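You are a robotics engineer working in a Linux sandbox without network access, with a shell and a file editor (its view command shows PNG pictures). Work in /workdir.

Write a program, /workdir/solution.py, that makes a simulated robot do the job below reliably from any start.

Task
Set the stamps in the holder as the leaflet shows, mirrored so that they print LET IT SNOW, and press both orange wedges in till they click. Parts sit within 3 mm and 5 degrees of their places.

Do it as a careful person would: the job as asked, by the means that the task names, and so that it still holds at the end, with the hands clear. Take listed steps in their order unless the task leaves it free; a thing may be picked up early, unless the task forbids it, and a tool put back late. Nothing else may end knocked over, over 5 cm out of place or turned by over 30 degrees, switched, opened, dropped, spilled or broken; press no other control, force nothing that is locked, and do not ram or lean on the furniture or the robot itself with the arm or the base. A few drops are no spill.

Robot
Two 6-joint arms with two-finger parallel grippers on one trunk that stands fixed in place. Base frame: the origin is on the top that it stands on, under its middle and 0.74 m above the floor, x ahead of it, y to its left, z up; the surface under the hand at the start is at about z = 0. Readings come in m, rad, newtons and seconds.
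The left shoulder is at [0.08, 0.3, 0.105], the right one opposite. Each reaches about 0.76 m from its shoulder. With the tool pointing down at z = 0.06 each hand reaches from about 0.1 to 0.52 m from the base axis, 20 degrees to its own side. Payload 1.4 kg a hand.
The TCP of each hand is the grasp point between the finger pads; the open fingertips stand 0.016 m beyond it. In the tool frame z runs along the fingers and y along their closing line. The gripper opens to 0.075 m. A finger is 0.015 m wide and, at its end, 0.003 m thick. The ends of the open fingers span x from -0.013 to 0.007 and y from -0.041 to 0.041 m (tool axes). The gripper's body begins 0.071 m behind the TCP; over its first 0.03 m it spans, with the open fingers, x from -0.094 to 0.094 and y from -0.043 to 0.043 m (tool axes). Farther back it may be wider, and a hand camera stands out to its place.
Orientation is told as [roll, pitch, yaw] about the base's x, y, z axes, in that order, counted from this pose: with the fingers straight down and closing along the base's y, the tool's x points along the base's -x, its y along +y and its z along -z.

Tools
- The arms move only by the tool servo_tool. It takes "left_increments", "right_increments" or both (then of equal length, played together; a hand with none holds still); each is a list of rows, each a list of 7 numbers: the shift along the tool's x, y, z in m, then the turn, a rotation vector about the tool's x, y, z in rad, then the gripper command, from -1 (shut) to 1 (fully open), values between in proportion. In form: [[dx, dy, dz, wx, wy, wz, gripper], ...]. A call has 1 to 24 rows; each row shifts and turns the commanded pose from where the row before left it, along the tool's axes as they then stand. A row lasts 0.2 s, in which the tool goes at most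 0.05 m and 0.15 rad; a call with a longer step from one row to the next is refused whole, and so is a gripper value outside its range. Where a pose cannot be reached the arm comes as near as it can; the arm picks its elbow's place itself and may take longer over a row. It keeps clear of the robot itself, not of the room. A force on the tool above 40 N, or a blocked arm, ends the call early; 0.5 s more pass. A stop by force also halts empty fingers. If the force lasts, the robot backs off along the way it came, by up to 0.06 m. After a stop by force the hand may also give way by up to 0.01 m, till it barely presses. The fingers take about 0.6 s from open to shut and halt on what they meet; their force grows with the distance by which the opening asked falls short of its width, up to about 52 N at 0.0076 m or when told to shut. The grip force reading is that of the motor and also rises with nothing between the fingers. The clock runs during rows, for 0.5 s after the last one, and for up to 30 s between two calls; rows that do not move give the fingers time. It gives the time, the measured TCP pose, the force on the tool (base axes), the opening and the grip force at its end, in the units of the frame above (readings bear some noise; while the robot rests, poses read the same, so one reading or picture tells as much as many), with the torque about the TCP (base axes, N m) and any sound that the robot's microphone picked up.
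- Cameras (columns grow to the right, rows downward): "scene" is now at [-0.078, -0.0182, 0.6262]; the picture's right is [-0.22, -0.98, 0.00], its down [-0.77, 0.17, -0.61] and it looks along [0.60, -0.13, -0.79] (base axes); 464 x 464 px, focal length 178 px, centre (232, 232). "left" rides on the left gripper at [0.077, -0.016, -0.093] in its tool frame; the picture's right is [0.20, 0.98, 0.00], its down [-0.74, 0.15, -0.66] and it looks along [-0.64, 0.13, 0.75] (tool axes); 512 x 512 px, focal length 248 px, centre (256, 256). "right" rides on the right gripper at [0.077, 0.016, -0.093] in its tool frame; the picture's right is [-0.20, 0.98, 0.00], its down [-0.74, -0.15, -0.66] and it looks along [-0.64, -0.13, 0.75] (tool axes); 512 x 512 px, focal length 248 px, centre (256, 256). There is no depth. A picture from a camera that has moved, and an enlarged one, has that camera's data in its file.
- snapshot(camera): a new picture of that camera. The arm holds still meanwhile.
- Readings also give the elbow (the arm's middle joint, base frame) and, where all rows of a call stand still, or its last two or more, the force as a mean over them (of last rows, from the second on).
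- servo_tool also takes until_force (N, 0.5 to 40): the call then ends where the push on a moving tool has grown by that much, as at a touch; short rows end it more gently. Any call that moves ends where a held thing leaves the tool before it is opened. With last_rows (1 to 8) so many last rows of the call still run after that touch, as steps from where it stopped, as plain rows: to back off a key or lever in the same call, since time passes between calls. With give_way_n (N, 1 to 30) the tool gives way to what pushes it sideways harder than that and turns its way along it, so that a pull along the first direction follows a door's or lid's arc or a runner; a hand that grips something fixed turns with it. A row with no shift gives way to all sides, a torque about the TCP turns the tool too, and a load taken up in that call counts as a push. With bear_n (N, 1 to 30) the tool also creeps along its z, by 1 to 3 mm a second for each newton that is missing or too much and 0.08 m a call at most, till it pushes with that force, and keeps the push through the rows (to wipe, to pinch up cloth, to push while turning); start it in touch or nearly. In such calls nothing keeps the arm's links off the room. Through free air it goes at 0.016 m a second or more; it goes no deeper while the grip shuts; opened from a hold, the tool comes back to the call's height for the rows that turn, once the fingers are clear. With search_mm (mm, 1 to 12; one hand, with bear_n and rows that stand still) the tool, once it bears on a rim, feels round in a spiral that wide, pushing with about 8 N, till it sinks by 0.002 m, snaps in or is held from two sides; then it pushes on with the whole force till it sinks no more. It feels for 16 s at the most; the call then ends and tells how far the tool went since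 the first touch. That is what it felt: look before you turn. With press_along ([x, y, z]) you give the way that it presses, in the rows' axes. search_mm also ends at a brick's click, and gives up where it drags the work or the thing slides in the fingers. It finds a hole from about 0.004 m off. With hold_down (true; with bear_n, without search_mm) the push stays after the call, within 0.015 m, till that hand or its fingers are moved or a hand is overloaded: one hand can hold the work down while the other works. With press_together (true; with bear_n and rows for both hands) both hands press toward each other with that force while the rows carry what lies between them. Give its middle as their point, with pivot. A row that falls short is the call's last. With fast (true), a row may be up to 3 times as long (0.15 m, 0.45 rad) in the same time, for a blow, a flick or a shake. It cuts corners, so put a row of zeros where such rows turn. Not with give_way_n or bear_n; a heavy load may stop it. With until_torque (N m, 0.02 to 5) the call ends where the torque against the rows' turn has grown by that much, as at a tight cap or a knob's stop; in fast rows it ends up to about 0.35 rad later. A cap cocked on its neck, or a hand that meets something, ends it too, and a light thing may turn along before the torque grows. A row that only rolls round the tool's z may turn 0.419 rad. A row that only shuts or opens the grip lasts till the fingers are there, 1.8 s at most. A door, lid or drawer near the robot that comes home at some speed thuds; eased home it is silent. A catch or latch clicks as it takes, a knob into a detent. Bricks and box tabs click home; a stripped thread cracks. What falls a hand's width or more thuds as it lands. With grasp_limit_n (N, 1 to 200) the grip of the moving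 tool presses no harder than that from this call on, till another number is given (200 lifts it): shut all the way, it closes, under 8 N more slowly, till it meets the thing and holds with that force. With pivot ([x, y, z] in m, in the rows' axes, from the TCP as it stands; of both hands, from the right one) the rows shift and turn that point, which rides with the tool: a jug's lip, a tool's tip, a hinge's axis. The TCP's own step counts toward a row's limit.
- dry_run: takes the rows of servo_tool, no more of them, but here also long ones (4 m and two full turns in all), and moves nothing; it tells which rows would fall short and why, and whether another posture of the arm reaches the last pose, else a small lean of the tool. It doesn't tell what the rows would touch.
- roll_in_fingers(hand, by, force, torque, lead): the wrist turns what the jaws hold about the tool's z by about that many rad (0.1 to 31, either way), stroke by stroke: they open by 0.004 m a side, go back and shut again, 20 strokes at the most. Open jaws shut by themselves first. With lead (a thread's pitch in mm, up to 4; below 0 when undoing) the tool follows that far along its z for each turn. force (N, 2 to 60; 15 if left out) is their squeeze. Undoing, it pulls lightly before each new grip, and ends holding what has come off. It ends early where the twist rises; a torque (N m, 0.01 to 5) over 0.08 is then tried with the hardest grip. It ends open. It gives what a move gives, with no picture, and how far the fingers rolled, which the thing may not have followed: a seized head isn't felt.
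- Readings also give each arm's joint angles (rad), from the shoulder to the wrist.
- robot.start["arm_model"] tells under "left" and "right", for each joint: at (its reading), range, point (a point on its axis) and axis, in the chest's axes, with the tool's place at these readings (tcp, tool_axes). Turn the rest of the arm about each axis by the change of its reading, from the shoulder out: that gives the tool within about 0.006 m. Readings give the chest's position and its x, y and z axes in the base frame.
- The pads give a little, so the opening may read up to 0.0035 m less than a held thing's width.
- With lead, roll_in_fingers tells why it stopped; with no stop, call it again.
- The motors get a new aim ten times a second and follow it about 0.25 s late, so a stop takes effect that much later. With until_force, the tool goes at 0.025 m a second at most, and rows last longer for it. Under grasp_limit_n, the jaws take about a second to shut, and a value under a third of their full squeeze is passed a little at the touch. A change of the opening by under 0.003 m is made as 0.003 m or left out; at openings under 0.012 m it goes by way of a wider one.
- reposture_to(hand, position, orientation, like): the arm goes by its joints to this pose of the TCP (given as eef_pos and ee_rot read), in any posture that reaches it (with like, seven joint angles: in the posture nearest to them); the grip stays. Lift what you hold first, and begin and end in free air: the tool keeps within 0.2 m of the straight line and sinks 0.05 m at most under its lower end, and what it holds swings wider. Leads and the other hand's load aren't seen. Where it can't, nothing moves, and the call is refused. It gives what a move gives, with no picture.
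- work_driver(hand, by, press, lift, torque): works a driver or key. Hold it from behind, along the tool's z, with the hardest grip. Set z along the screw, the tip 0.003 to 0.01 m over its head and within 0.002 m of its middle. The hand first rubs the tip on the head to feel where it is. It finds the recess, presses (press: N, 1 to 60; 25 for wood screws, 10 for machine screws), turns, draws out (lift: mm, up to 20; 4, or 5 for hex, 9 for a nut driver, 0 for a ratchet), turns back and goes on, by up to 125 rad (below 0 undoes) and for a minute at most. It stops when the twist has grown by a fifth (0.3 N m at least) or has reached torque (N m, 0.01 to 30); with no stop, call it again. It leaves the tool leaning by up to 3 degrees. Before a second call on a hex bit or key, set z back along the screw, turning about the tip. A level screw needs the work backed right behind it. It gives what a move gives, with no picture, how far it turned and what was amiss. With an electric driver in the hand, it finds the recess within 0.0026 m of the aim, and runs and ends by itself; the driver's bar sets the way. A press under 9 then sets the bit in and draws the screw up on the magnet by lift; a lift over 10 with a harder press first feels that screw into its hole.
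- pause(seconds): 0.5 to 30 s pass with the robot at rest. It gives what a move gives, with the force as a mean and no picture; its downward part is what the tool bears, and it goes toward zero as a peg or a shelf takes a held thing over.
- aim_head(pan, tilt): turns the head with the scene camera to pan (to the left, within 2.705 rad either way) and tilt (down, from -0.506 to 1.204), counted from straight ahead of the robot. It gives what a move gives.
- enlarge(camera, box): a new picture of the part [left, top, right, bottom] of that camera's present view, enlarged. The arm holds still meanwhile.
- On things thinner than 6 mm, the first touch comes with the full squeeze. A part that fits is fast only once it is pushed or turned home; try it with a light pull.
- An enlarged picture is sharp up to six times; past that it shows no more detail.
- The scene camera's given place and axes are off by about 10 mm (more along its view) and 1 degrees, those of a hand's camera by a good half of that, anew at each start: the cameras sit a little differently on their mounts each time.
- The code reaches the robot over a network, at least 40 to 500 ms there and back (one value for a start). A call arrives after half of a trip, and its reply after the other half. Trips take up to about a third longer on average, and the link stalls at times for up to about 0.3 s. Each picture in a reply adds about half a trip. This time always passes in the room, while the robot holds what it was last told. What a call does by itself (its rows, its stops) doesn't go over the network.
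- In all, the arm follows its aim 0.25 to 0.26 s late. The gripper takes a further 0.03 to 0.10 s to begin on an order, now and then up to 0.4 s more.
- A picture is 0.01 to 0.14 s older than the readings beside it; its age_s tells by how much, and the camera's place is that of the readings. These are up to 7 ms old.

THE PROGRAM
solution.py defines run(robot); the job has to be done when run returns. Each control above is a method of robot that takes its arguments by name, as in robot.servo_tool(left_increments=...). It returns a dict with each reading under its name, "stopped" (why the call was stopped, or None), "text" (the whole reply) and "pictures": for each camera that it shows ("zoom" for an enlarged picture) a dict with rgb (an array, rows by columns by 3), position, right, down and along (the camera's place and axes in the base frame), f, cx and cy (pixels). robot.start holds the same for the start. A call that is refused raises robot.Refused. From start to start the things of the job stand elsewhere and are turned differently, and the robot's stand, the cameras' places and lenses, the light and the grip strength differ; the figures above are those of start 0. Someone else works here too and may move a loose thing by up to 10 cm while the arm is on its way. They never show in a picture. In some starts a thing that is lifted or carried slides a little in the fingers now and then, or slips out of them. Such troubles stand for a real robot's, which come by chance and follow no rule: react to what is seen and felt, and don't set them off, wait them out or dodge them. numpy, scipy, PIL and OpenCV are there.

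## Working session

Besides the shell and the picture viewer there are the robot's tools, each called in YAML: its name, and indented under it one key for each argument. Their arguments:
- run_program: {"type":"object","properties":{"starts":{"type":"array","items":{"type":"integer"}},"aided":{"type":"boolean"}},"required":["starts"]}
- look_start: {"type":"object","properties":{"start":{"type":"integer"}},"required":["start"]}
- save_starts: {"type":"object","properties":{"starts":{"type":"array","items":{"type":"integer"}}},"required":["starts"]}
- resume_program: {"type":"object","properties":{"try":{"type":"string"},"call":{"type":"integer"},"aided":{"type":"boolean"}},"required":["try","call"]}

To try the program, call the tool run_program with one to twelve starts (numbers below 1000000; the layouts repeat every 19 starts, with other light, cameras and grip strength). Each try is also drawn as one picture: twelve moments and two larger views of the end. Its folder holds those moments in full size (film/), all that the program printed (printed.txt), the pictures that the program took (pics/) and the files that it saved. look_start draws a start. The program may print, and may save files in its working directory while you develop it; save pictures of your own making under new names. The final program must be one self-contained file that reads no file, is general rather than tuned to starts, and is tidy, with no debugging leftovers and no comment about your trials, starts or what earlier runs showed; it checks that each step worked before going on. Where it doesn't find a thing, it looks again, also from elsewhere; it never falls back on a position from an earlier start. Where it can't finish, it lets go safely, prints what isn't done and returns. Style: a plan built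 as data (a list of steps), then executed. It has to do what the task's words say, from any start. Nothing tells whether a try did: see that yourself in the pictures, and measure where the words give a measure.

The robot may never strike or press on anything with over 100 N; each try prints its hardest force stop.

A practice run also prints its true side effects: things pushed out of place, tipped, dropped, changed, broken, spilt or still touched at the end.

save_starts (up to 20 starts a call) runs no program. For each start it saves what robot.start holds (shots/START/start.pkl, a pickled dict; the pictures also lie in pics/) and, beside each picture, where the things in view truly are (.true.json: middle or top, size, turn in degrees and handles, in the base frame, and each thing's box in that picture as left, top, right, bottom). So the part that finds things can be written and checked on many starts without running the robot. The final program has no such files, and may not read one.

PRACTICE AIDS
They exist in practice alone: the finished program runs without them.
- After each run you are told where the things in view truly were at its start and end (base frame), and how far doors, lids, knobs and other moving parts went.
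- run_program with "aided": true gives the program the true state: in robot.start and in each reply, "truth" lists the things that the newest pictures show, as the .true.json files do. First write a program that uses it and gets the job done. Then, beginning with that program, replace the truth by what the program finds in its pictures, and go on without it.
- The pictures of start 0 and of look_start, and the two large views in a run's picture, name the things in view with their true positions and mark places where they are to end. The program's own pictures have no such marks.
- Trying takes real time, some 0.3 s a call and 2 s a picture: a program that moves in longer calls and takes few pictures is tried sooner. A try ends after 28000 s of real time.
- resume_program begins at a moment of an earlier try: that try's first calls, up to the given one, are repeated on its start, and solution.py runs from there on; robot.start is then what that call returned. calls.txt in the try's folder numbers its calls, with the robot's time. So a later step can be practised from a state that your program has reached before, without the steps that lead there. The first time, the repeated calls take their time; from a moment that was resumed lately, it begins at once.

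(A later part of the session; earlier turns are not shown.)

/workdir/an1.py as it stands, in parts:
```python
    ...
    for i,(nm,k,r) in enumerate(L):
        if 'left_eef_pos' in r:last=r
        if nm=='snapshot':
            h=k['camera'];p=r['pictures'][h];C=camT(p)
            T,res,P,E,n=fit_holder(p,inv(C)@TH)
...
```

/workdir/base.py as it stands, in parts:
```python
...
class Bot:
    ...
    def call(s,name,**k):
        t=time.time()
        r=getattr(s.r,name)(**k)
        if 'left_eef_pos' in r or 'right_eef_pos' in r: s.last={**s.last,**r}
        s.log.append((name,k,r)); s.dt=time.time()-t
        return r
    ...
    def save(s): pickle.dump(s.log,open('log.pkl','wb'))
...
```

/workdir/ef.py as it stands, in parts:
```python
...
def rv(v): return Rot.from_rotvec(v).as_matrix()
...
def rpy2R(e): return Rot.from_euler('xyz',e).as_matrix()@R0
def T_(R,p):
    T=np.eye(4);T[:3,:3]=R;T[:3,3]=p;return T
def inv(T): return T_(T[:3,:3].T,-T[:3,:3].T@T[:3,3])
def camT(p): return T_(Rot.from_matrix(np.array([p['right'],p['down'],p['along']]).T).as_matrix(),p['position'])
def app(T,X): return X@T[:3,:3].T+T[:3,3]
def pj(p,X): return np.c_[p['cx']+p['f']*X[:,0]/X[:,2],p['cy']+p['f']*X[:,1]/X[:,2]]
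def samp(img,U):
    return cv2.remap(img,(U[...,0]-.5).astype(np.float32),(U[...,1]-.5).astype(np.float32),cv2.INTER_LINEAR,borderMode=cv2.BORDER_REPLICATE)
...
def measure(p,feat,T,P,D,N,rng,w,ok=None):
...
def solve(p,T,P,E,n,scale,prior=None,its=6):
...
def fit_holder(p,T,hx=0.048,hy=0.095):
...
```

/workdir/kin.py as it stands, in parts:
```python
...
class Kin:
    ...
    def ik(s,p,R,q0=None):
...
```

View /workdir/pics/a.png

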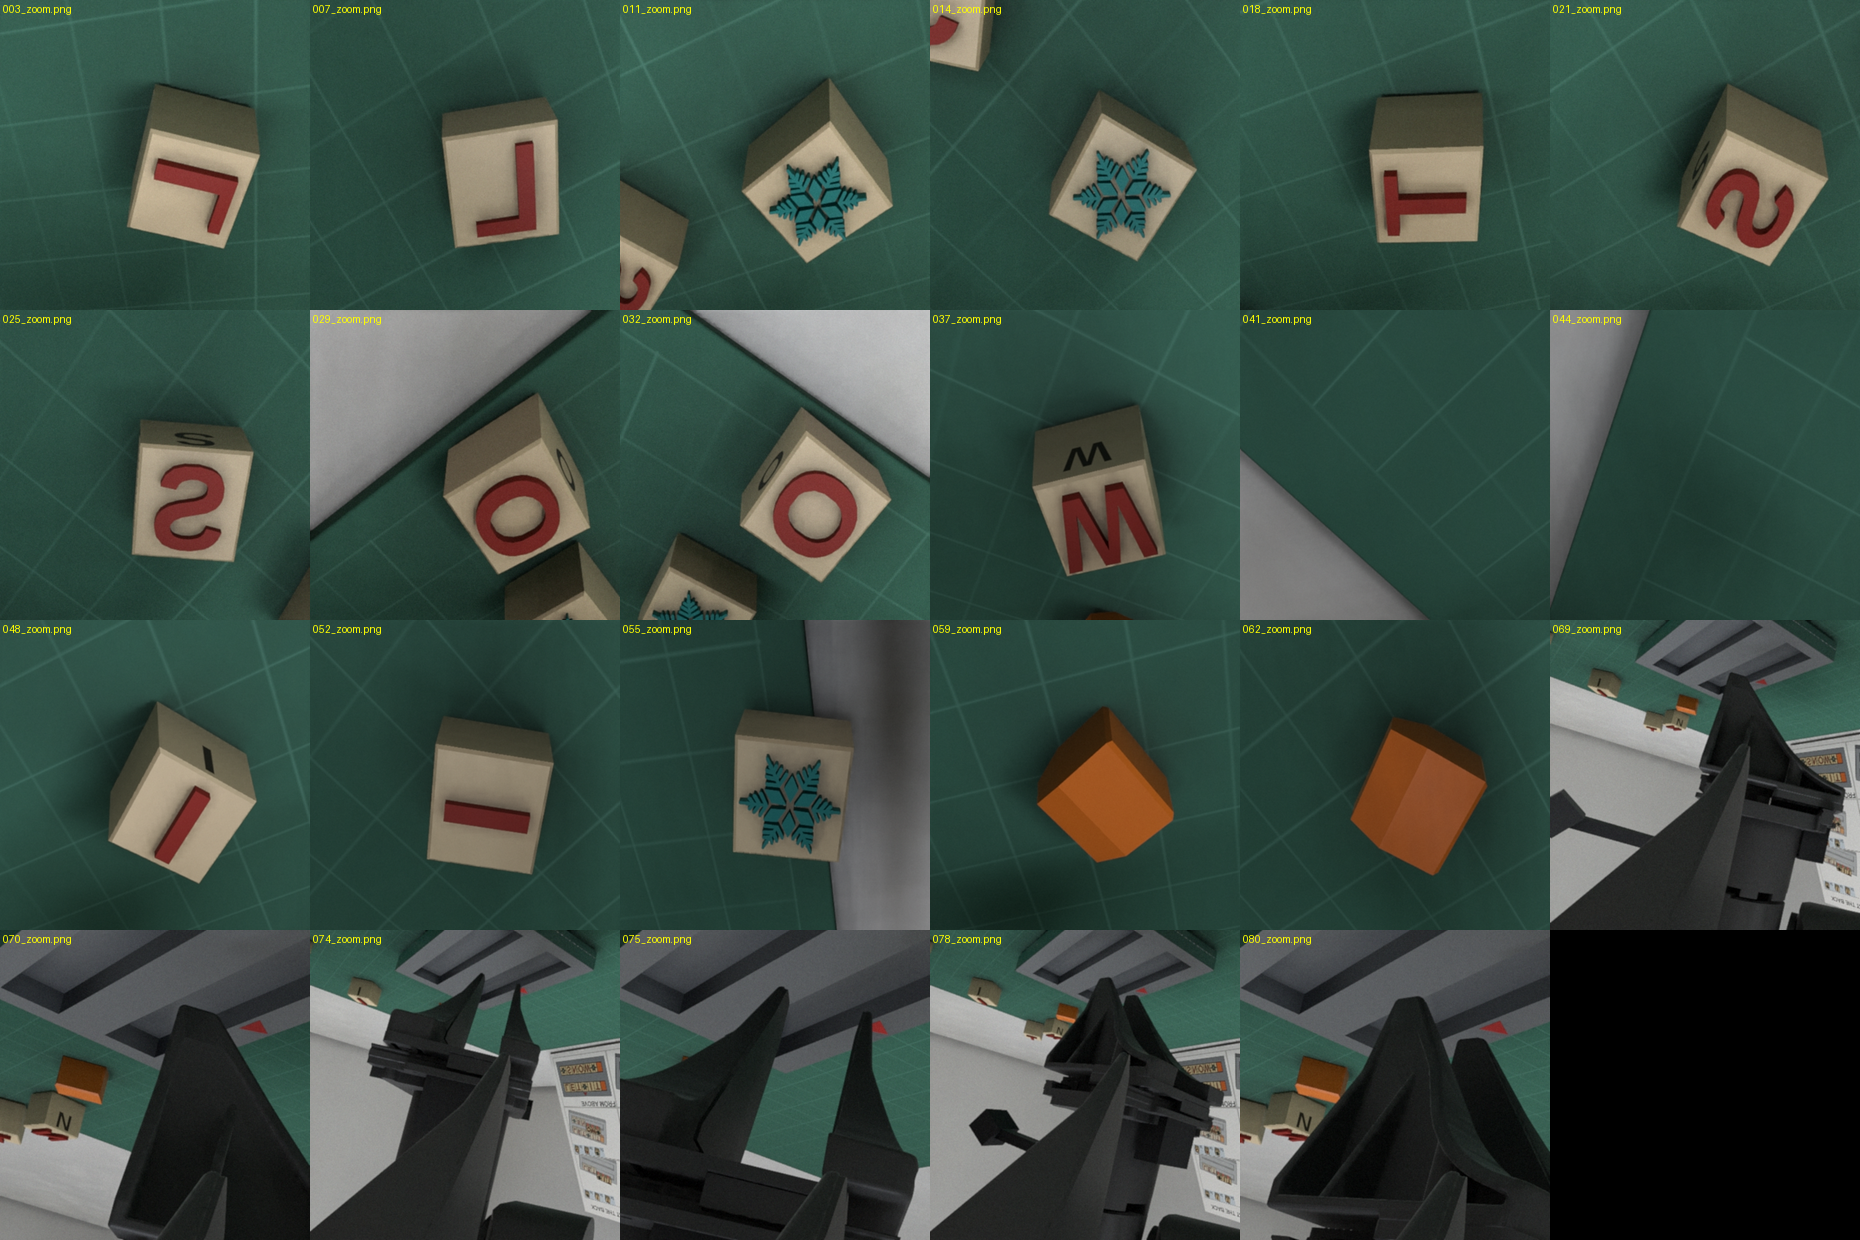

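```bash
cd /workdir; cat > an4.py <<'E'
from ef import *
from PIL import Image
L=pickle.load(open('runs/006_start0/log.pkl','rb'))
last=None;ims=[]
for i,(nm,k,r) in enumerate(L):
    if 'left_eef_pos' in r:last=r
    if i>=55 and nm=='snapshot':
        p=r['pictures']['left'];z=L[i+1][2]['pictures']['zoom'];C=camT(p)
        TH=T_(np.eye(3),[0.305,-0.12,0.027])
        T,res,P,E,n=fit_holder(p,inv(C)@TH);print(len(res),np.median(abs(res)))
        Ct=TH@inv(T)
        tool=T_(rv(np.radians([0.2,-0.3,1.2]))@rpy2R(last['right_ee_rot']),np.array(last['right_eef_pos'])+[-.002,0,-.005])
        M=inv(Ct)@tool;cam=inv(M)[:3,3];print(cam)
        if len(ims)==2: continue
        ax=0 if abs(cam[1])>abs(cam[0]) else 1
        zs,xs=np.mgrid[-150:40:.25,-110:110:.25]
        X=np.zeros((xs.size,3));X[:,ax]=xs.ravel()*1e-3;X[:,2]=zs.ravel()*1e-3
        if ax==0: X[:,1]=np.sign(cam[1])*.012
        U=pj(p,app(M,X)).reshape(xs.shape+(2,));im=samp(p['rgb'],U)
        U=pj(z,app(M,X)).reshape(xs.shape+(2,));m=(U.min(2)>0)&(U.max(2)<512);im[m]=samp(z['rgb'],U)[m]
        im=(255*(im/255.)**.6).astype(np.uint8)
        for v in range(-140,40,20): cv2.line(im,(0,(v+150)*4),(880,(v+150)*4),(255,255,0),1);cv2.putText(im,str(v),(2,(v+150)*4),0,.5,(255,0,0))
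        for v in range(-100,110,20): cv2.line(im,((v+110)*4,0),((v+110)*4,760),(255,255,0),1);cv2.putText(im,'xy'[ax]+str(v),((v+110)*4,750),0,.5,(255,0,0))
        ims.append(im)
Image.fromarray(np.hstack(ims)).save('pics/a.png')
E
python3 an4.py
```

```text
152 0.07558424207992978
[-0.03715502  0.29967225 -0.10408277]
141 0.06594560327698573
[-0.29364017 -0.03273464 -0.11202971]
143 0.05628657345821879
[-0.24095548  0.17717754 -0.10412319]
```

View /workdir/pics/a.png

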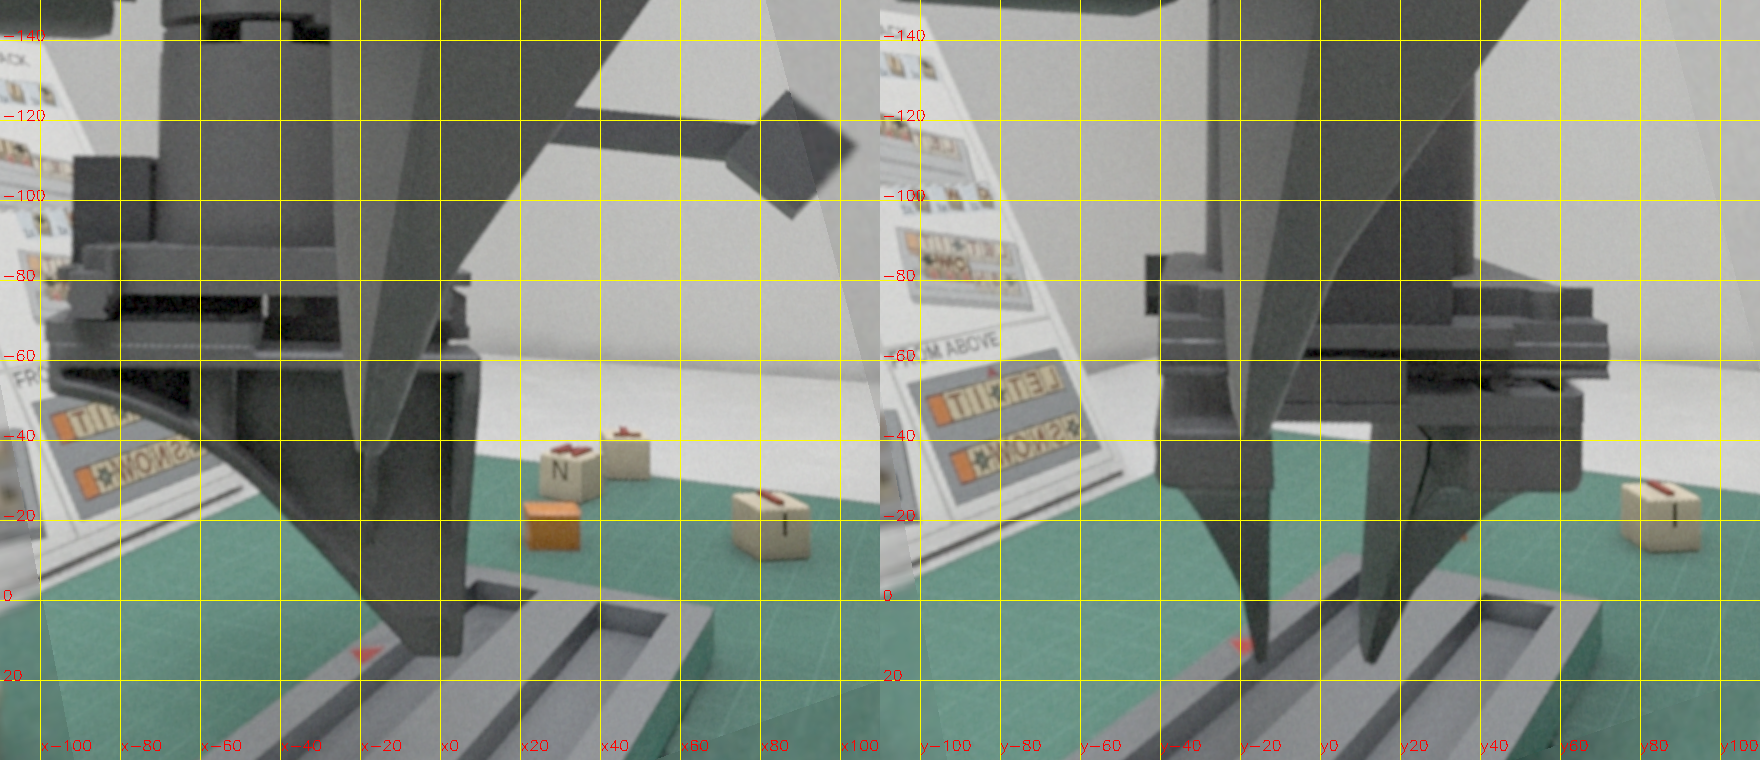

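```bash
cd /workdir; cat > an5.py <<'E'
from ef import *
from PIL import Image
from scipy.optimize import least_squares
np.set_printoptions(precision=2,suppress=True,linewidth=170)
def stampV(a=12,b=12,h=12,c=1,c2=1):
    return np.array([[sx*(a-k),sy*(b-k),z] for sx in(-1,1) for sy in(-1,1) for k,z in((c2,-h),(0,-h+c2),(0,h-c),(c,h))])*1e-3
def wedgeV(a=9,b=12,h=11.5,n=6,l=8,c=1,cy=0,cy2=0):
    return np.array([[sx*x,sy*y,z] for sx in(-1,1) for sy in(-1,1) for x,y,z in((n,b-cy,-h),(a,b,-h+l),(a,b,h-c),(a-c,b-cy2,h))])*1e-3
def sil(p,T,V,step=8):
    U=pj(p,app(T,V));i=cv2.convexHull(U.astype(np.float32),returnPoints=False)[:,0];j=np.roll(i,-1)
    I=[];J=[];S=[]
    for a,b in zip(i,j):
        n=int(np.linalg.norm(U[a]-U[b])/step)
        for k in range(n): I.append(a);J.append(b);S.append((k+.5)/n)
    return np.array(I),np.array(J),np.array(S)[:,None]
def meas(p,feat,T,V,rng,w):
    I,J,S=sil(p,T,V,4);P=V[I]*(1-S)+V[J]*S;D=V[J]-V[I];D/=np.linalg.norm(D,axis=1)[:,None]
    E,n,g,ok=measure(p,feat,T,P,D,P/np.linalg.norm(P,axis=1)[:,None],rng,w)
    ok&=g>8
    return I[ok],J[ok],S[ok],P[ok],E[ok],n[ok]
def fit(p,V,Rs,X0):
    im=p['rgb'].astype(np.float32);feat=im[...,0]-im[...,2];C=camT(p)
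    m=cv2.GaussianBlur(feat,(0,0),2)>8
    n,lab,st,cen=cv2.connectedComponentsWithStats(m.astype(np.uint8));k=1+np.argmax(st[1:,4]/(100+np.linalg.norm(cen[1:]-256,axis=1)))
    hull=cv2.convexHull(np.argwhere(lab==k)[:,::-1].astype(np.int32));mm=cv2.moments(hull);c=np.array([mm['m10'],mm['m01']])/mm['m00']
    hm=np.zeros(m.shape,np.uint8);cv2.fillConvexPoly(hm,hull,1);feat=np.where(cv2.erode(hm,np.ones((9,9)))>0,np.maximum(feat,20),feat)
    ray=np.r_[(c-[p['cx'],p['cy']])/p['f'],1];d=(X0-C[2,3])/(C[:3,:3]@ray)[2]
    best=None
    for R in Rs:
        T=T_(C[:3,:3].T@R,ray*d)
        for rng,w,sc in((25,3,10),(15,2,5),(8,1.5,2),(4,1.2,1),(3,1.2,.6),(3,1.2,.5)):
            I,J,S,P,E,n=meas(p,feat,T,V,rng,w);T,r=solve(p,T,P,E,n,sc)
        s=np.sum(np.exp(-r**2/2))/len(sil(p,T,V,4)[0])
        tl=np.degrees(np.arccos(np.clip((C[:3,:3]@T[:3,:3]@R.T)[2,2],-1,1)))
        if tl>8: s-=.3
        if best is None or s>best[0]: best=(s,T,I,J,S,E,n,r,tl,feat)
    return best
pics=[]
for run in('004_start0','006_start0'):
    L=pickle.load(open(f'runs/{run}/log.pkl','rb'))
    z=[r['pictures']['zoom'] for nm,k,r in L if nm=='enlarge']
    pics+= [(q,i<4) for i,q in enumerate(z[:7])] if run[2]=='4' else [(q,i>=15) for i,q in enumerate(z[:17]) if i not in(10,11)]
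Rz=lambda a:rv([0,0,np.radians(a)])
res={0:[],1:[]};ims=[]
for p,w in pics:
    V=wedgeV() if w else stampV()
    b=fit(p,V,[Rz(a)@rv([0,np.pi/2,0]) for a in range(0,360,20)] if w else [Rz(a) for a in range(0,90,15)],.017 if w else .02)
    print(w,'score %.2f tilt %.1f med %.2f'%(b[0],b[8],np.median(abs(b[7]))),(camT(p)@b[1])[:3,3]*1e3)
    res[int(w)].append((p,b))
for w,f,x0 in((0,stampV,[12,12,12,1,1]),(1,wedgeV,[9,12,11.5,6,8,1,0.2,0.2])):
    obs=res[w]
    for rep in range(3):
        def rs(x):
            V=f(*x[:len(x0)]);r=[]
            for k,(p,b) in enumerate(obs):
                d=x[len(x0)+6*k:][:6];T=b[1]@T_(rv(d[3:]*.01),d[:3]*1e-3);P=V[b[2]]*(1-b[4])+V[b[3]]*b[4]
                r.append(((b[5]-pj(p,app(T,P)))*b[6]).sum(1))
            return np.r_[np.concatenate(r),(x[1]-12)*100,(x[:len(x0)]-x0)*.3]
        s=least_squares(rs,np.r_[x0,np.zeros(6*len(obs))],loss='cauchy',f_scale=.5)
        print(w,s.x[:len(x0)],np.median(abs(s.fun)));V=f(*s.x[:len(x0)]);o2=[]
        for k,(p,b) in enumerate(obs):
            d=s.x[len(x0)+6*k:][:6];T=b[1]@T_(rv(d[3:]*.01),d[:3]*1e-3)
            I,J,S,P,E,n=meas(p,b[9],T,V,4,1.2);o2.append((p,(0,T,I,J,S,E,n,0,0,b[9])))
        obs=o2
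    for p,b in obs[:6 if w else 3]:
        im=cv2.resize((255*(p['rgb']/255.)**.7).astype(np.uint8),None,fx=2,fy=2,interpolation=cv2.INTER_CUBIC);U=pj(p,app(b[1],V))*2
        for u in U: cv2.circle(im,(int(u[0]),int(u[1])),2,(0,255,255),-1)
        c=U.mean(0).astype(int).clip(260,1024-260);ims.append(im[c[1]-260:c[1]+260,c[0]-260:c[0]+260])
Image.fromarray(np.vstack([np.hstack(ims[i:i+3]) for i in(0,3,6)])).save('pics/a.png')
# slot depth
out=pickle.load(open('an1.pkl','rb'));dd=[]
for run,(D,am,TH) in out.items():
  for d in D:
    if len(d['res'])<120: continue
    p=d['p'];T=d['T'];cam=inv(T)[:3,3];lum=p['rgb'][...,0].astype(np.float32)
    for x,sg in((.0352,-1),(-.0104,-1),(.0104,1),(-.0352,1)):
        if (cam[0]-x)*sg/cam[2]<.4: continue
        zs=np.arange(-.003,.018,.00025);ys=np.linspace(-.06,.06,40)
        X=np.array([[x,y,-z] for z in zs for y in ys]);U=pj(p,app(T,X)).reshape(len(zs),40,2)
        if U.min()<0 or U.max()>511: continue
        pr=np.median(samp(lum,U),1);g=np.gradient(pr);dd.append(zs[g.argmax()]*1e3)
print('depth',np.sort(dd))
E
python3 an5.py
```

```text
True score 0.69 tilt 2.9 med 0.20 [ 356.61 -310.09   18.61]
True score 0.80 tilt 6.3 med 0.11 [ 354.65 -318.69   18.34]
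True score 0.75 tilt 7.8 med 0.19 [ 353.52 -305.48   20.02]
True score 0.70 tilt 1.6 med 0.07 [ 343.12 -306.39   19.65]
False score 0.95 tilt 0.8 med 0.14 [ 368.14 -388.48   25.44]
False score 0.98 tilt 4.3 med 0.13 [ 364.78 -399.21   24.14]
False score 0.95 tilt 1.9 med 0.12 [ 360.18 -384.44   24.59]
False score 0.97 tilt 2.0 med 0.12 [380.43 171.31  22.34]
False score 0.98 tilt 2.7 med 0.13 [370.39 172.3   20.81]
False score 0.95 tilt 2.3 med 0.18 [306.67 117.63  23.06]
False score 0.98 tilt 1.8 med 0.13 [296.86 121.11  20.67]
False score 0.94 tilt 2.6 med 0.21 [392.8   69.27  23.44]
False score 0.95 tilt 1.6 med 0.14 [309.95  61.15  24.11]
False score 0.97 tilt 1.7 med 0.13 [300.48  66.08  21.54]
False score 0.95 tilt 2.2 med 0.16 [202.07 130.35  23.86]
False score 0.98 tilt 1.9 med 0.13 [192.79 136.41  21.64]
False score 0.95 tilt 1.3 med 0.12 [432.58 -18.25  27.11]
False score 0.95 tilt 1.4 med 0.11 [ 264.47 -344.34   25.43]
False score 0.98 tilt 0.7 med 0.11 [ 257.05 -340.93   26.96]
False score 0.98 tilt 1.0 med 0.11 [ 177.45 -291.75   27.03]
True score 0.70 tilt 1.4 med 0.08 [ 355.22 -309.69   20.15]
True score 0.72 tilt 2.6 med 0.08 [ 347.02 -304.51   19.84]
0 [12.01 12.   11.78  1.11  1.11] 0.11184831963945066
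0 [12.01 12.   11.78  1.11  1.11] 0.11384805545863515
0 [12.01 12.   11.78  1.11  1.11] 0.11458091129119638
1 [ 9.25 12.   11.63  5.6   8.01  1.11  1.02  0.37] 0.11202877361610941
1 [ 9.12 12.   11.67  5.26  8.07  1.01  1.32  0.74] 0.09801110361388155
1 [ 9.16 12.   11.71  5.23  8.1   1.1   1.32  0.89] 0.09667376124702212
depth [ 8.5   8.75  8.75  9.    9.    9.    9.    9.25  9.25  9.25  9.25  9.25  9.25  9.25  9.5   9.5   9.5   9.5   9.5   9.5   9.5   9.5   9.5   9.75  9.75  9.75  9.75  9.75
 10.   10.  ]
```

View /workdir/pics/a.png

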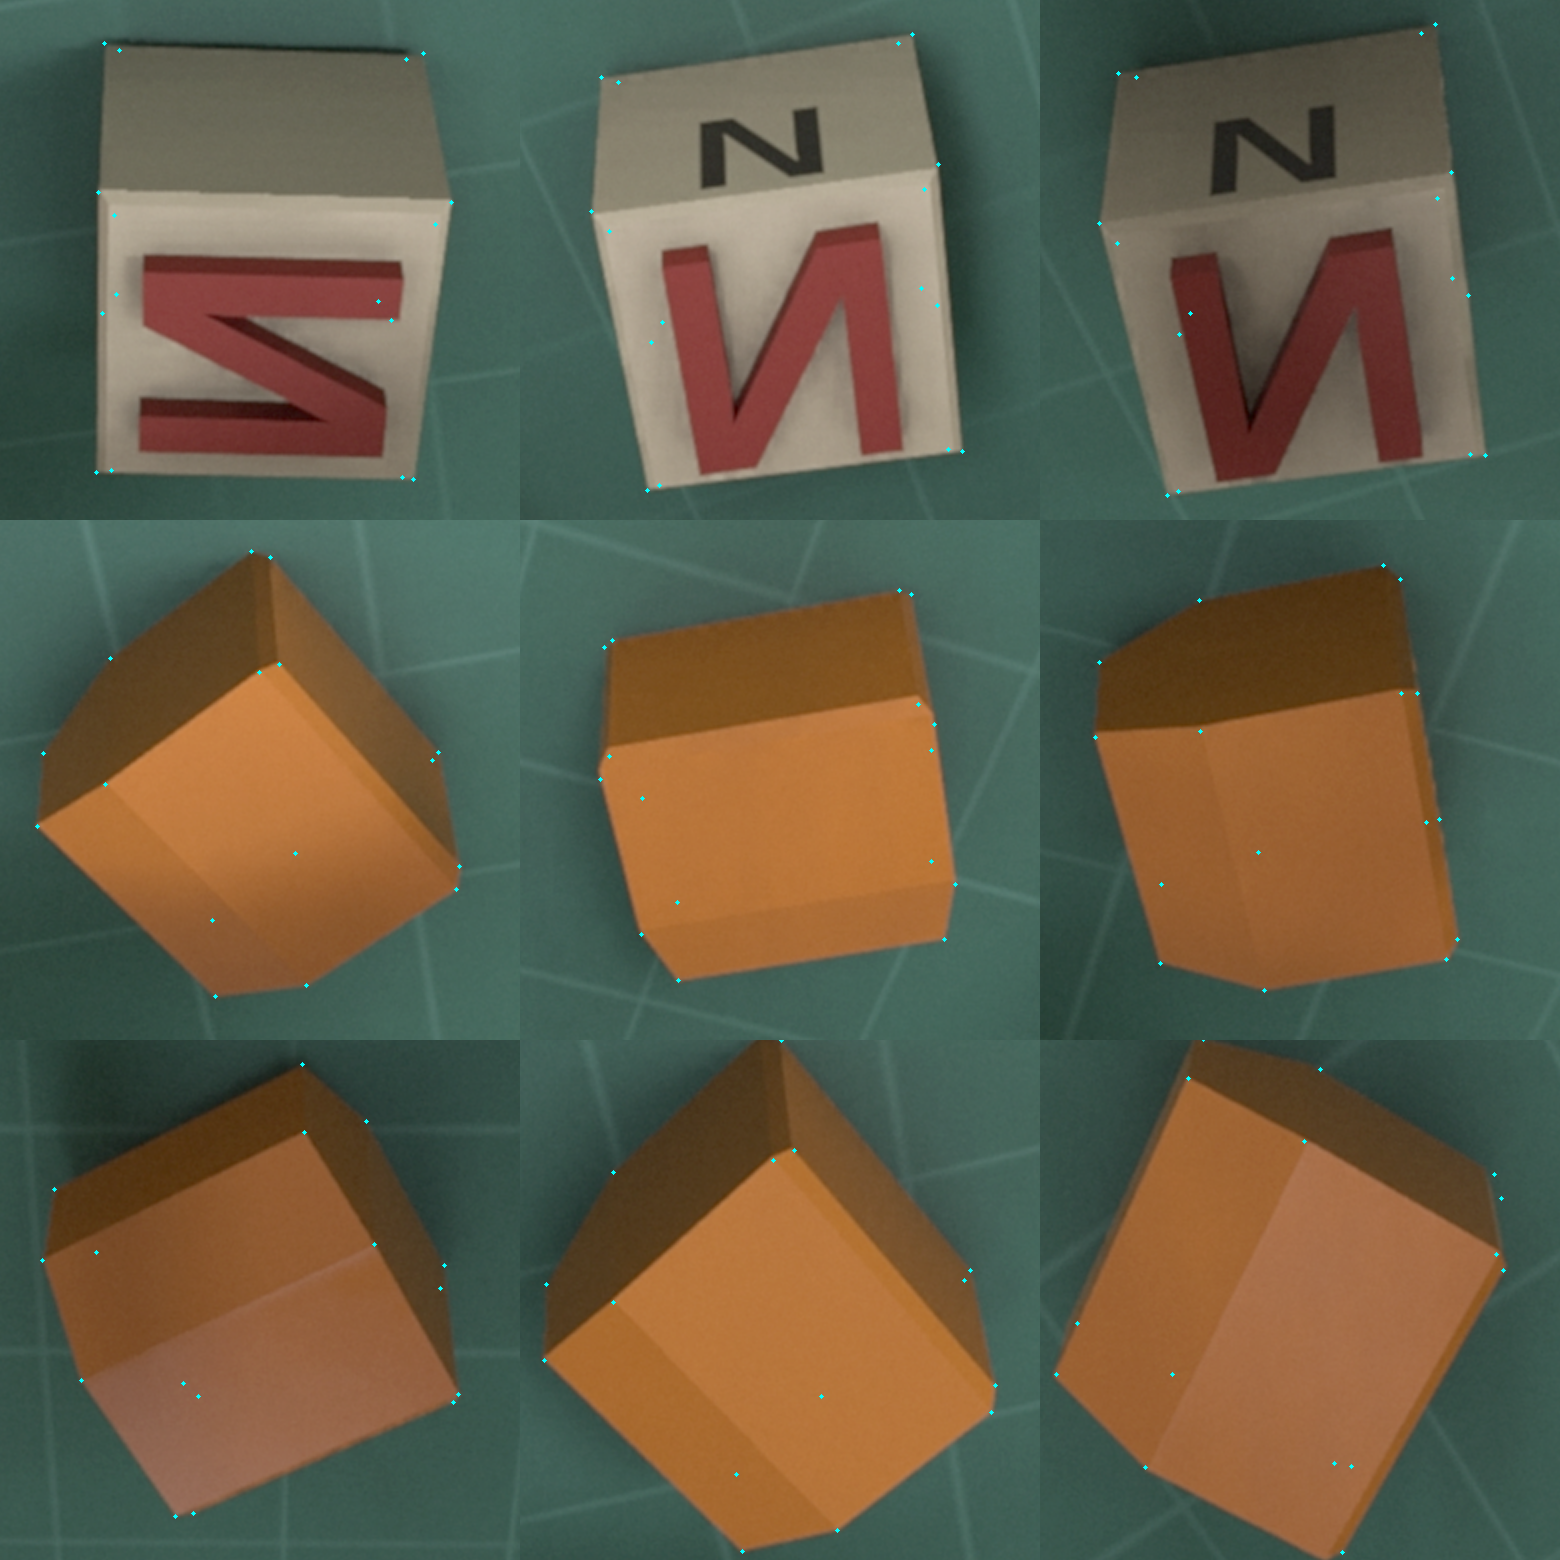

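```bash
cd /workdir; cat > an6.py <<'E'
exec(open('an5.py').read().split('res={0')[0])
import json
things=json.load(open('shots/0/pics/000_scene.true.json'))['things']
ims=[]
for p,w in pics:
    if w: continue
    b=fit(p,stampV(h=12,c2=1.5),[Rz(a) for a in range(0,90,15)],.02);W=camT(p)@b[1]
    th=min(things,key=lambda t:np.linalg.norm(np.array(t['centre'])-W[:3,3]))
    want=Rz(th['yaw']+90)
    k=max(range(4),key=lambda k:np.trace((W[:3,:3]@Rz(90*k)).T@want));T=b[1]@T_(Rz(90*k),[0,0,0])
    xs,ys=np.mgrid[12:-12:-.1,12:-12:-.1]
    U=pj(p,app(T,np.c_[xs.ravel(),ys.ravel(),0*xs.ravel()+14.5]*1e-3)).reshape(240,240,2)
    im=(255*(samp(p['rgb'],U)/255.)**.7).astype(np.uint8)
    for v in range(0,240,40): im[v,::2]=255;im[::2,v]=255
    ims.append(im)
Image.fromarray(np.vstack([np.hstack([ims[i] for i in r]) for r in((1,4,6,7,9),(11,12,14,15,10))])).resize((1500,600)).save('pics/a.png')
# leaflet close
a=Image.open('runs/003_start11/pics/005_zoom.png').crop((110,270,370,420)).resize((1040,600),Image.BICUBIC).point(lambda v:min(255,v*1.7))
M=Image.new('RGB',(1500,1200));M.paste(Image.open('pics/a.png'),(0,0));M.paste(a,(0,600));M.save('pics/a.png')
for s in range(19):
    d=pickle.load(open(f'shots/{s}/start.pkl','rb'));o=[]
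    for c,p in d['pictures'].items():
        im=cv2.GaussianBlur(p['rgb'].astype(np.float32),(0,0),1)+1;l=np.log(im)
        rb=l[...,0]-l[...,2];gg=l[...,1]-(l[...,0]+l[...,2])/2
        m=(abs(rb)<.25)&(abs(gg)<.12)&(im.mean(2)>60)&(im.max(2)<245)
        g=(gg>.2)&(im[...,1]>1.08*im[...,2])&(im[...,1]>30)
        o.append('%s n(%.2f %.2f sd%.2f L%3d) g(%.2f %.2f L%2d)'%(c[0],np.median(rb[m]),np.median(gg[m]),rb[m].std(),np.median(im[m]),np.median(rb[g])-np.median(rb[m]),np.median(gg[g])-np.median(gg[m]),np.median(im[g][:,1])) if g.sum()>50 else '')
    print(s,*o)
E
python3 an6.py
```

```text
0 s n(0.08 -0.01 sd0.05 L130) g(-0.39 0.34 L75) r n(-0.01 -0.00 sd0.05 L136) g(-0.40 0.35 L83) l n(0.02 0.01 sd0.03 L139) g(-0.42 0.35 L72)
1 s n(0.11 0.04 sd0.05 L139) g(-0.38 0.34 L81) r n(0.18 0.03 sd0.05 L155) g(-0.36 0.34 L98) l n(0.12 0.02 sd0.03 L188) g(-0.34 0.34 L109)
2 s n(0.05 0.02 sd0.05 L132) g(-0.39 0.34 L75) r n(0.07 0.02 sd0.04 L150) g(-0.38 0.34 L91) l n(0.00 0.02 sd0.03 L152) g(-0.39 0.35 L75)
3 s n(0.06 0.03 sd0.04 L116) g(-0.41 0.35 L65) r n(0.16 0.01 sd0.03 L126) g(-0.39 0.35 L75) l n(0.09 0.03 sd0.02 L135) g(-0.41 0.36 L66)
4 s n(0.05 0.01 sd0.03 L108) g(-0.41 0.35 L67) r n(0.06 0.01 sd0.03 L139) g(-0.40 0.35 L74) 
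5 s n(0.08 0.00 sd0.03 L120) g(-0.40 0.35 L67) r n(0.10 -0.00 sd0.03 L141) g(-0.38 0.34 L89) l n(0.01 0.02 sd0.02 L142) g(-0.42 0.35 L72)
6 s n(-0.01 0.03 sd0.04 L137) g(-0.39 0.34 L86) r n(0.09 0.01 sd0.04 L178) g(-0.38 0.34 L103) 
7 s n(0.01 -0.00 sd0.05 L139) g(-0.38 0.34 L88) r n(0.12 -0.01 sd0.03 L173) g(-0.38 0.33 L100) l n(0.02 0.00 sd0.03 L141) g(-0.38 0.35 L79)
8 s n(0.05 0.03 sd0.05 L119) g(-0.40 0.35 L70) r n(0.05 0.03 sd0.02 L142) g(-0.40 0.34 L84) l n(0.06 0.02 sd0.02 L105) g(-0.44 0.38 L53)
9 s n(0.07 -0.01 sd0.06 L124) g(-0.40 0.34 L71) r n(0.02 0.02 sd0.05 L148) g(-0.39 0.34 L94) l n(0.21 -0.01 sd0.02 L153) g(-0.62 0.35 L83)
10 s n(0.05 0.02 sd0.06 L148) g(-0.40 0.34 L84) r n(-0.03 0.02 sd0.06 L170) g(-0.39 0.34 L108) l n(0.02 0.01 sd0.03 L159) g(-0.44 0.35 L86)
11 s n(0.08 -0.02 sd0.03 L 96) g(-0.42 0.37 L51) r n(0.07 -0.02 sd0.02 L112) g(-0.40 0.34 L71) l n(0.04 0.00 sd0.03 L118) g(-0.41 0.35 L66)
12 s n(0.17 0.01 sd0.05 L126) g(-0.36 0.34 L72) r n(0.13 0.00 sd0.04 L162) g(-0.37 0.33 L98) l n(0.13 0.01 sd0.03 L158) g(-0.33 0.34 L87)
13 s n(0.03 0.02 sd0.05 L119) g(-0.40 0.35 L75) r n(0.04 0.02 sd0.07 L133) g(-0.40 0.35 L76) l n(0.09 0.01 sd0.02 L133) g(-0.40 0.35 L72)
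14 s n(0.06 0.03 sd0.05 L130) g(-0.40 0.35 L74) r n(0.04 0.02 sd0.04 L128) g(-0.39 0.34 L86) l n(0.09 0.02 sd0.02 L142) g(-0.40 0.34 L80)
15 s n(0.14 0.02 sd0.04 L120) g(-0.38 0.35 L70) r n(0.16 0.04 sd0.07 L118) g(-0.40 0.36 L69) l n(0.15 0.03 sd0.02 L137) g(-0.54 0.35 L82)
16 s n(0.06 0.04 sd0.03 L110) g(-0.40 0.36 L63) r n(0.12 0.01 sd0.05 L146) g(-0.39 0.34 L88) l n(0.07 0.02 sd0.02 L161) g(-0.35 0.34 L85)
17 s n(0.09 -0.00 sd0.06 L121) g(-0.40 0.35 L68) r n(0.13 -0.00 sd0.04 L141) g(-0.38 0.34 L88) l n(0.08 0.00 sd0.03 L146) g(-0.38 0.34 L79)
18 s n(0.04 0.02 sd0.07 L145) g(-0.39 0.34 L85) r n(0.03 0.02 sd0.03 L181) g(-0.38 0.34 L113) l n(0.06 0.02 sd0.03 L166) g(-0.40 0.34 L98)
```

View /workdir/pics/a.png

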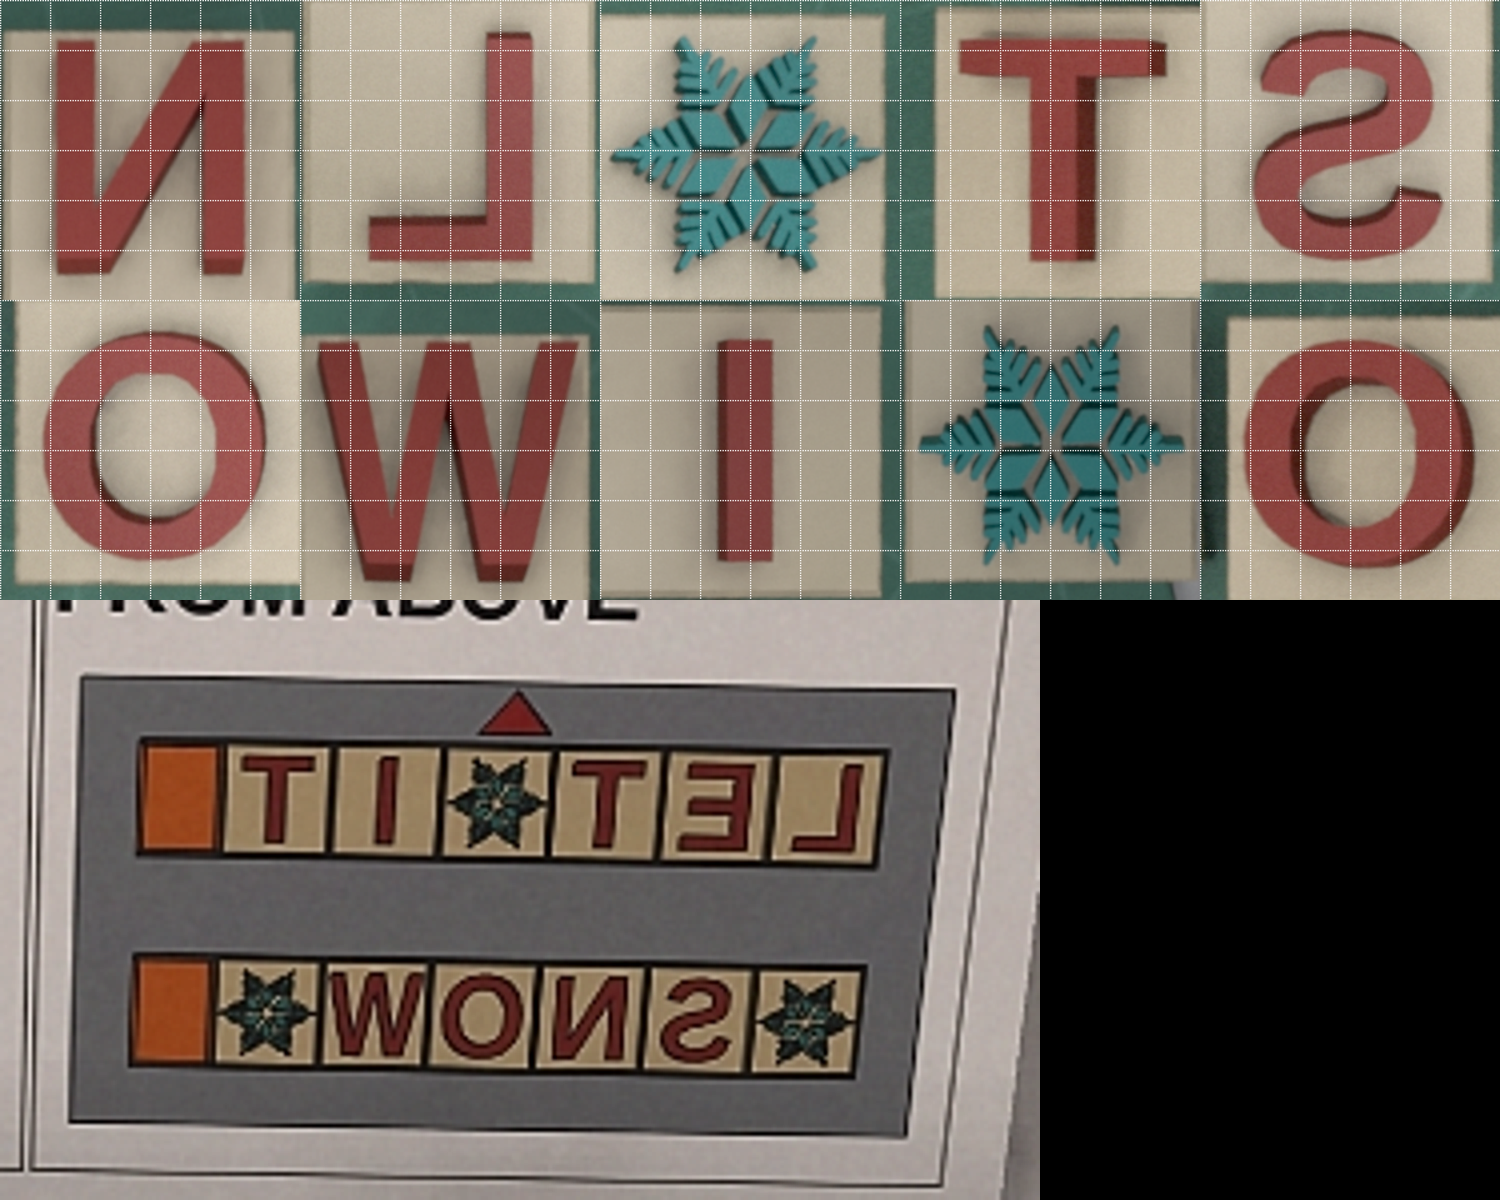

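```bash
cd /workdir; cat > an7.py <<'E'
from ef import *
from kin import Kin
np.set_printoptions(precision=2,suppress=True,linewidth=170)
for run,h in (('004_start0','right'),('006_start0','left'),('005_start11','left')):
    L=pickle.load(open(f'runs/{run}/log.pkl','rb'));s=L[0][2];K=Kin(s['arm_model'][h]);idx=[0,1,3,4,5,6]
    T=T_(rpy2R(s[h+'_ee_rot']),s[h+'_eef_pos']);qc=np.array(s[h+'_joint angles'])[idx];print(run,h)
    for i,(nm,k,r) in enumerate(L):
        if nm=='servo_tool' and h+'_increments' in k:
            if any('out of reach' in x for x in r): print('short');break
            for row in k[h+'_increments']:
                Tp=T;T=T@T_(rv(row[3:6]),row[:3])
            q=np.array(r[h+'_joint angles'])[idx]
            qp=K.ik(Tp[:3,3],Tp[:3,:3],q)[0];qc=K.ik(T[:3,3],T[:3,:3],q)[0]
            qm=K.ik(np.array(r[h+'_eef_pos']),rpy2R(r[h+'_ee_rot']),q)[0]
            print(i,'lag',np.degrees(qm-qc),'last dq',np.degrees(qc-qp),(np.array(r[h+'_eef_pos'])-T[:3,3])*1e3)
E
python3 an7.py | cut -c1-140
```

```text
004_start0 right
1 lag [-0.06 -0.19  0.2   0.1  -0.29  0.46] last dq [-0.13 -3.96  9.91 -5.92  0.14 -0.27] [-1.3  0.9  0.3]
2 lag [-0.06 -0.14  0.18  0.19 -0.29  0.46] last dq [0. 0. 0. 0. 0. 0.] [-1.6  0.9  0.2]
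3 lag [-0.07 -0.14  0.18  0.19 -0.29  0.44] last dq [0. 0. 0. 0. 0. 0.] [-1.6  0.8  0.2]
4 lag [-0.07 -0.14  0.18  0.19 -0.29  0.44] last dq [0. 0. 0. 0. 0. 0.] [-1.6  0.8  0.2]
5 lag [-0.02 -0.22  0.1   0.11 -0.29  0.38] last dq [ 0.17  0.   -0.   -0.   -0.    0.17] [-0.9  1.   0.8]
6 lag [ 0.05 -0.15  0.07  0.19 -0.    0.17] last dq [ 0.17  0.   -0.    0.    0.    0.17] [-1.1  0.4  0.6]
7 lag [ 0.05 -0.19  0.13  0.06  0.    0.05] last dq [ 0.17  0.   -0.    0.    0.    0.17] [-0.8  0.3  0.5]
8 lag [-0.12 -0.17  0.08  0.09 -0.   -0.12] last dq [ 0.17  0.   -0.    0.    0.    0.17] [-0.7 -0.7  0.6]
9 lag [-0.03  0.13 -0.13  0.11 -0.   -0.2 ] last dq [ 0.17  0.   -0.    0.   -0.    0.17] [ 0.1 -0.3 -0.1]
10 lag [-0.03  0.12 -0.2   0.2  -0.   -0.32] last dq [ 0.17  0.   -0.    0.   -0.    0.17] [ 0.1 -0.4  0.3]
11 lag [ 0.02  0.    0.04  0.07 -0.   -0.15] last dq [ 0.17  0.   -0.01  0.   -0.    0.17] [-0.5  0.  -0.1]
12 lag [ 0.06  0.11 -0.06  0.18 -0.   -0.12] last dq [ 0.17  0.01 -0.01  0.   -0.    0.17] [-0.5  0.2 -0.2]
13 lag [ 0.02  0.02  0.2  -0.11 -0.   -0.15] last dq [-0.   -0.02 -0.2   0.22 -0.    0.  ] [-0.5  0.  -0.9]
14 lag [ 0.04  0.17  0.   -0.06 -0.   -0.14] last dq [-0.   -0.02 -0.2   0.22 -0.    0.  ] [ 0.2  0.1 -0.9]
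15 lag [ 0.04  0.09  0.32 -0.41 -0.   -0.13] last dq [-0.   -0.02 -0.2   0.22 -0.    0.  ] [ 0.2  0.1 -1.9]
16 lag [ 0.    0.18  0.06 -0.24  0.   -0.17] last dq [-0.   -0.02 -0.2   0.22 -0.    0.  ] [ 0.7 -0.1 -1.3]
17 lag [ 0.    0.16  0.17 -0.22 -0.   -0.17] last dq [-0.   -0.02 -0.2   0.22 -0.    0.  ] [ 0.1 -0.1 -1.6]
18 lag [-0.03  0.22  0.03 -0.14 -0.   -0.2 ] last dq [-0.   -0.02 -0.2   0.22 -0.    0.  ] [ 0.4 -0.3 -1.3]
19 lag [-0.01  0.17 -0.08 -0.09  0.   -0.19] last dq [-0.   -0.02 -0.2   0.22 -0.    0.  ] [ 0.7 -0.2 -0.6]
20 lag [ 0.    0.22 -0.01 -0.09 -0.   -0.17] last dq [-0.   -0.02 -0.2   0.22 -0.    0.  ] [ 0.4 -0.1 -1.1]
21 lag [-0.1   0.07 -0.15  0.3   0.01  0.24] last dq [-1.73 -0.76  4.41 -3.7  -0.   -1.65] [-0.6  -0.34  0.42]
24 lag [ 0.19  0.35 -0.24  0.14  0.2  -0.16] last dq [-0.61 -0.82  1.03 -0.22  0.    6.22] [ 0.3   0.26 -0.78]
27 lag [-0.08  0.31 -0.27  0.04  0.18  0.36] last dq [ 0.84 -0.46  0.55 -0.09 -0.01 -6.03] [ 0.9  -0.65 -0.37]
30 lag [ 0.17  0.09  0.04 -0.04  0.17  0.62] last dq [ 0.01 -1.08  1.17 -0.07  0.01 -6.61] [-0.49  0.26 -0.48]
33 lag [ 0.06 -0.17 -0.06  0.14  0.16 -0.28] last dq [-1.57  0.86 -1.22  0.37 -0.    5.09] [-0.23 -0.26  1.25]
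36 lag [ 0.14  0.25 -0.44  0.46  0.24 -0.51] last dq [-0.27 -1.05  1.33 -0.27 -0.    6.45] [-0.33  0.13  0.45]
39 lag [ 0.12  0.22 -0.2   0.4   0.05  0.43] last dq [ 0.35 -1.    1.25 -0.26 -0.02 -6.3 ] [-0.91  0.79 -0.16]
40 lag [ 0.1   0.26 -0.08  0.15  0.04  0.55] last dq [ 0.07 -1.08  1.3  -0.22 -0.02 -6.59] [-0.62  0.53 -0.95]
43 lag [ 0.36 -0.04 -0.06  0.31 -0.43 -0.06] last dq [ 4.45  2.63 -3.37  0.76  0.03  3.34] [-2.64  1.79  0.34]
48 lag [ 0.24 -0.    0.28 -0.08 -0.2  -0.3 ] last dq [-0.76 -0.47  0.61 -0.14  0.01  5.73] [-1.95  0.72 -1.  ]
006_start0 left
1 lag [ 0.01 -0.52  0.62 -0.01 -0.28  0.04] last dq [ 5.56  0.57  1.51 -4.52  0.39 -0.38] [-2.78  0.23  0.43]
4 lag [ 0.07  0.03 -0.24 -0.01  0.33 -0.31] last dq [-1.03 -0.1   0.38  0.61 -0.33  5.33] [0.99 0.46 0.58]
7 lag [-0.31  0.28 -0.42  0.46 -0.12  0.01] last dq [ 2.17 -0.71  0.77 -0.67 -0.22 -4.35] [0.82 1.14 0.35]
10 lag [ 0.06  0.05 -0.1  -0.01  0.16 -0.31] last dq [-1.13 -0.11  0.39  0.61 -0.29  5.16] [0.39 0.1  0.05]
13 lag [-0.04 -0.21  0.02  0.37 -0.1   0.04] last dq [ 0.63  1.23 -1.93 -0.62 -0.65 -6.04] [-1.32  0.93  1.25]
16 lag [ 0.16 -0.04  0.15 -0.15 -0.12  0.1 ] last dq [ 5.13 -3.39  5.13  0.67  0.08  0.12] [-1.08 -1.   -0.43]
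19 lag [ 0.02 -0.01 -0.12  0.15  0.02 -0.19] last dq [-1.07 -0.17  0.44  0.65 -0.36  5.3 ] [-0.17  0.14  0.59]
22 lag [-0.17 -0.2   0.12  0.2   0.06  0.3 ] last dq [ 2.21 -2.57  2.28 -0.42 -0.18 -4.28] [-0.29  1.5   0.26]
25 lag [-0.02 -0.1  -0.06 -0.09  0.13 -0.17] last dq [-1.54  0.04  0.2   0.68 -0.28  4.74] [0.82 0.07 0.48]
28 lag [ 0.2  -0.42  0.59 -0.1   0.3   0.4 ] last dq [ -4.14   6.83 -11.18   4.4   -0.    -6.77] [-1.99 -0.63  0.1 ]
54 lag [ 0.06  0.17 -0.44  0.64 -0.05  0.37] last dq [ 4.58 -3.34  2.98 -3.63 -0.13 -0.83] [-1.2  -0.03  0.77]
005_start11 left
63 lag [ 0.14 -0.4   0.53 -0.34 -0.2   0.67] last dq [ 5.68  2.09 -3.1   1.06  0.01 -1.01] [-2.  -0.4 -0.2]
64 lag [ 0.23 -0.17  0.07 -0.21  0.49  0.56] last dq [-0.21  2.08 -2.94  1.96 -2.22 -5.64] [-0.06 -0.35  0.53]
66 lag [-0.07  0.41 -0.37  0.38 -0.46 -0.25] last dq [ 1.63 -5.36  8.16 -7.54  2.22  2.37] [-0.55 -0.58 -0.6 ]
68 lag [-0.08 -0.12 -0.11  0.06 -0.42 -0.37] last dq [ 3.79  4.32 -4.48  2.67  6.73  3.97] [-0.32 -0.4   0.87]
70 lag [ 0.12 -0.22  0.17 -0.36  0.4   0.24] last dq [-2.65  2.05 -2.46  2.59 -5.37 -2.96] [ 0.64 -0.45  0.38]
72 lag [-0.01  0.24 -0.36  0.35 -0.29 -0.27] last dq [-0.18 -2.12  1.19 -0.98  3.2   4.74] [-0.43 -0.4   0.11]
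short
```

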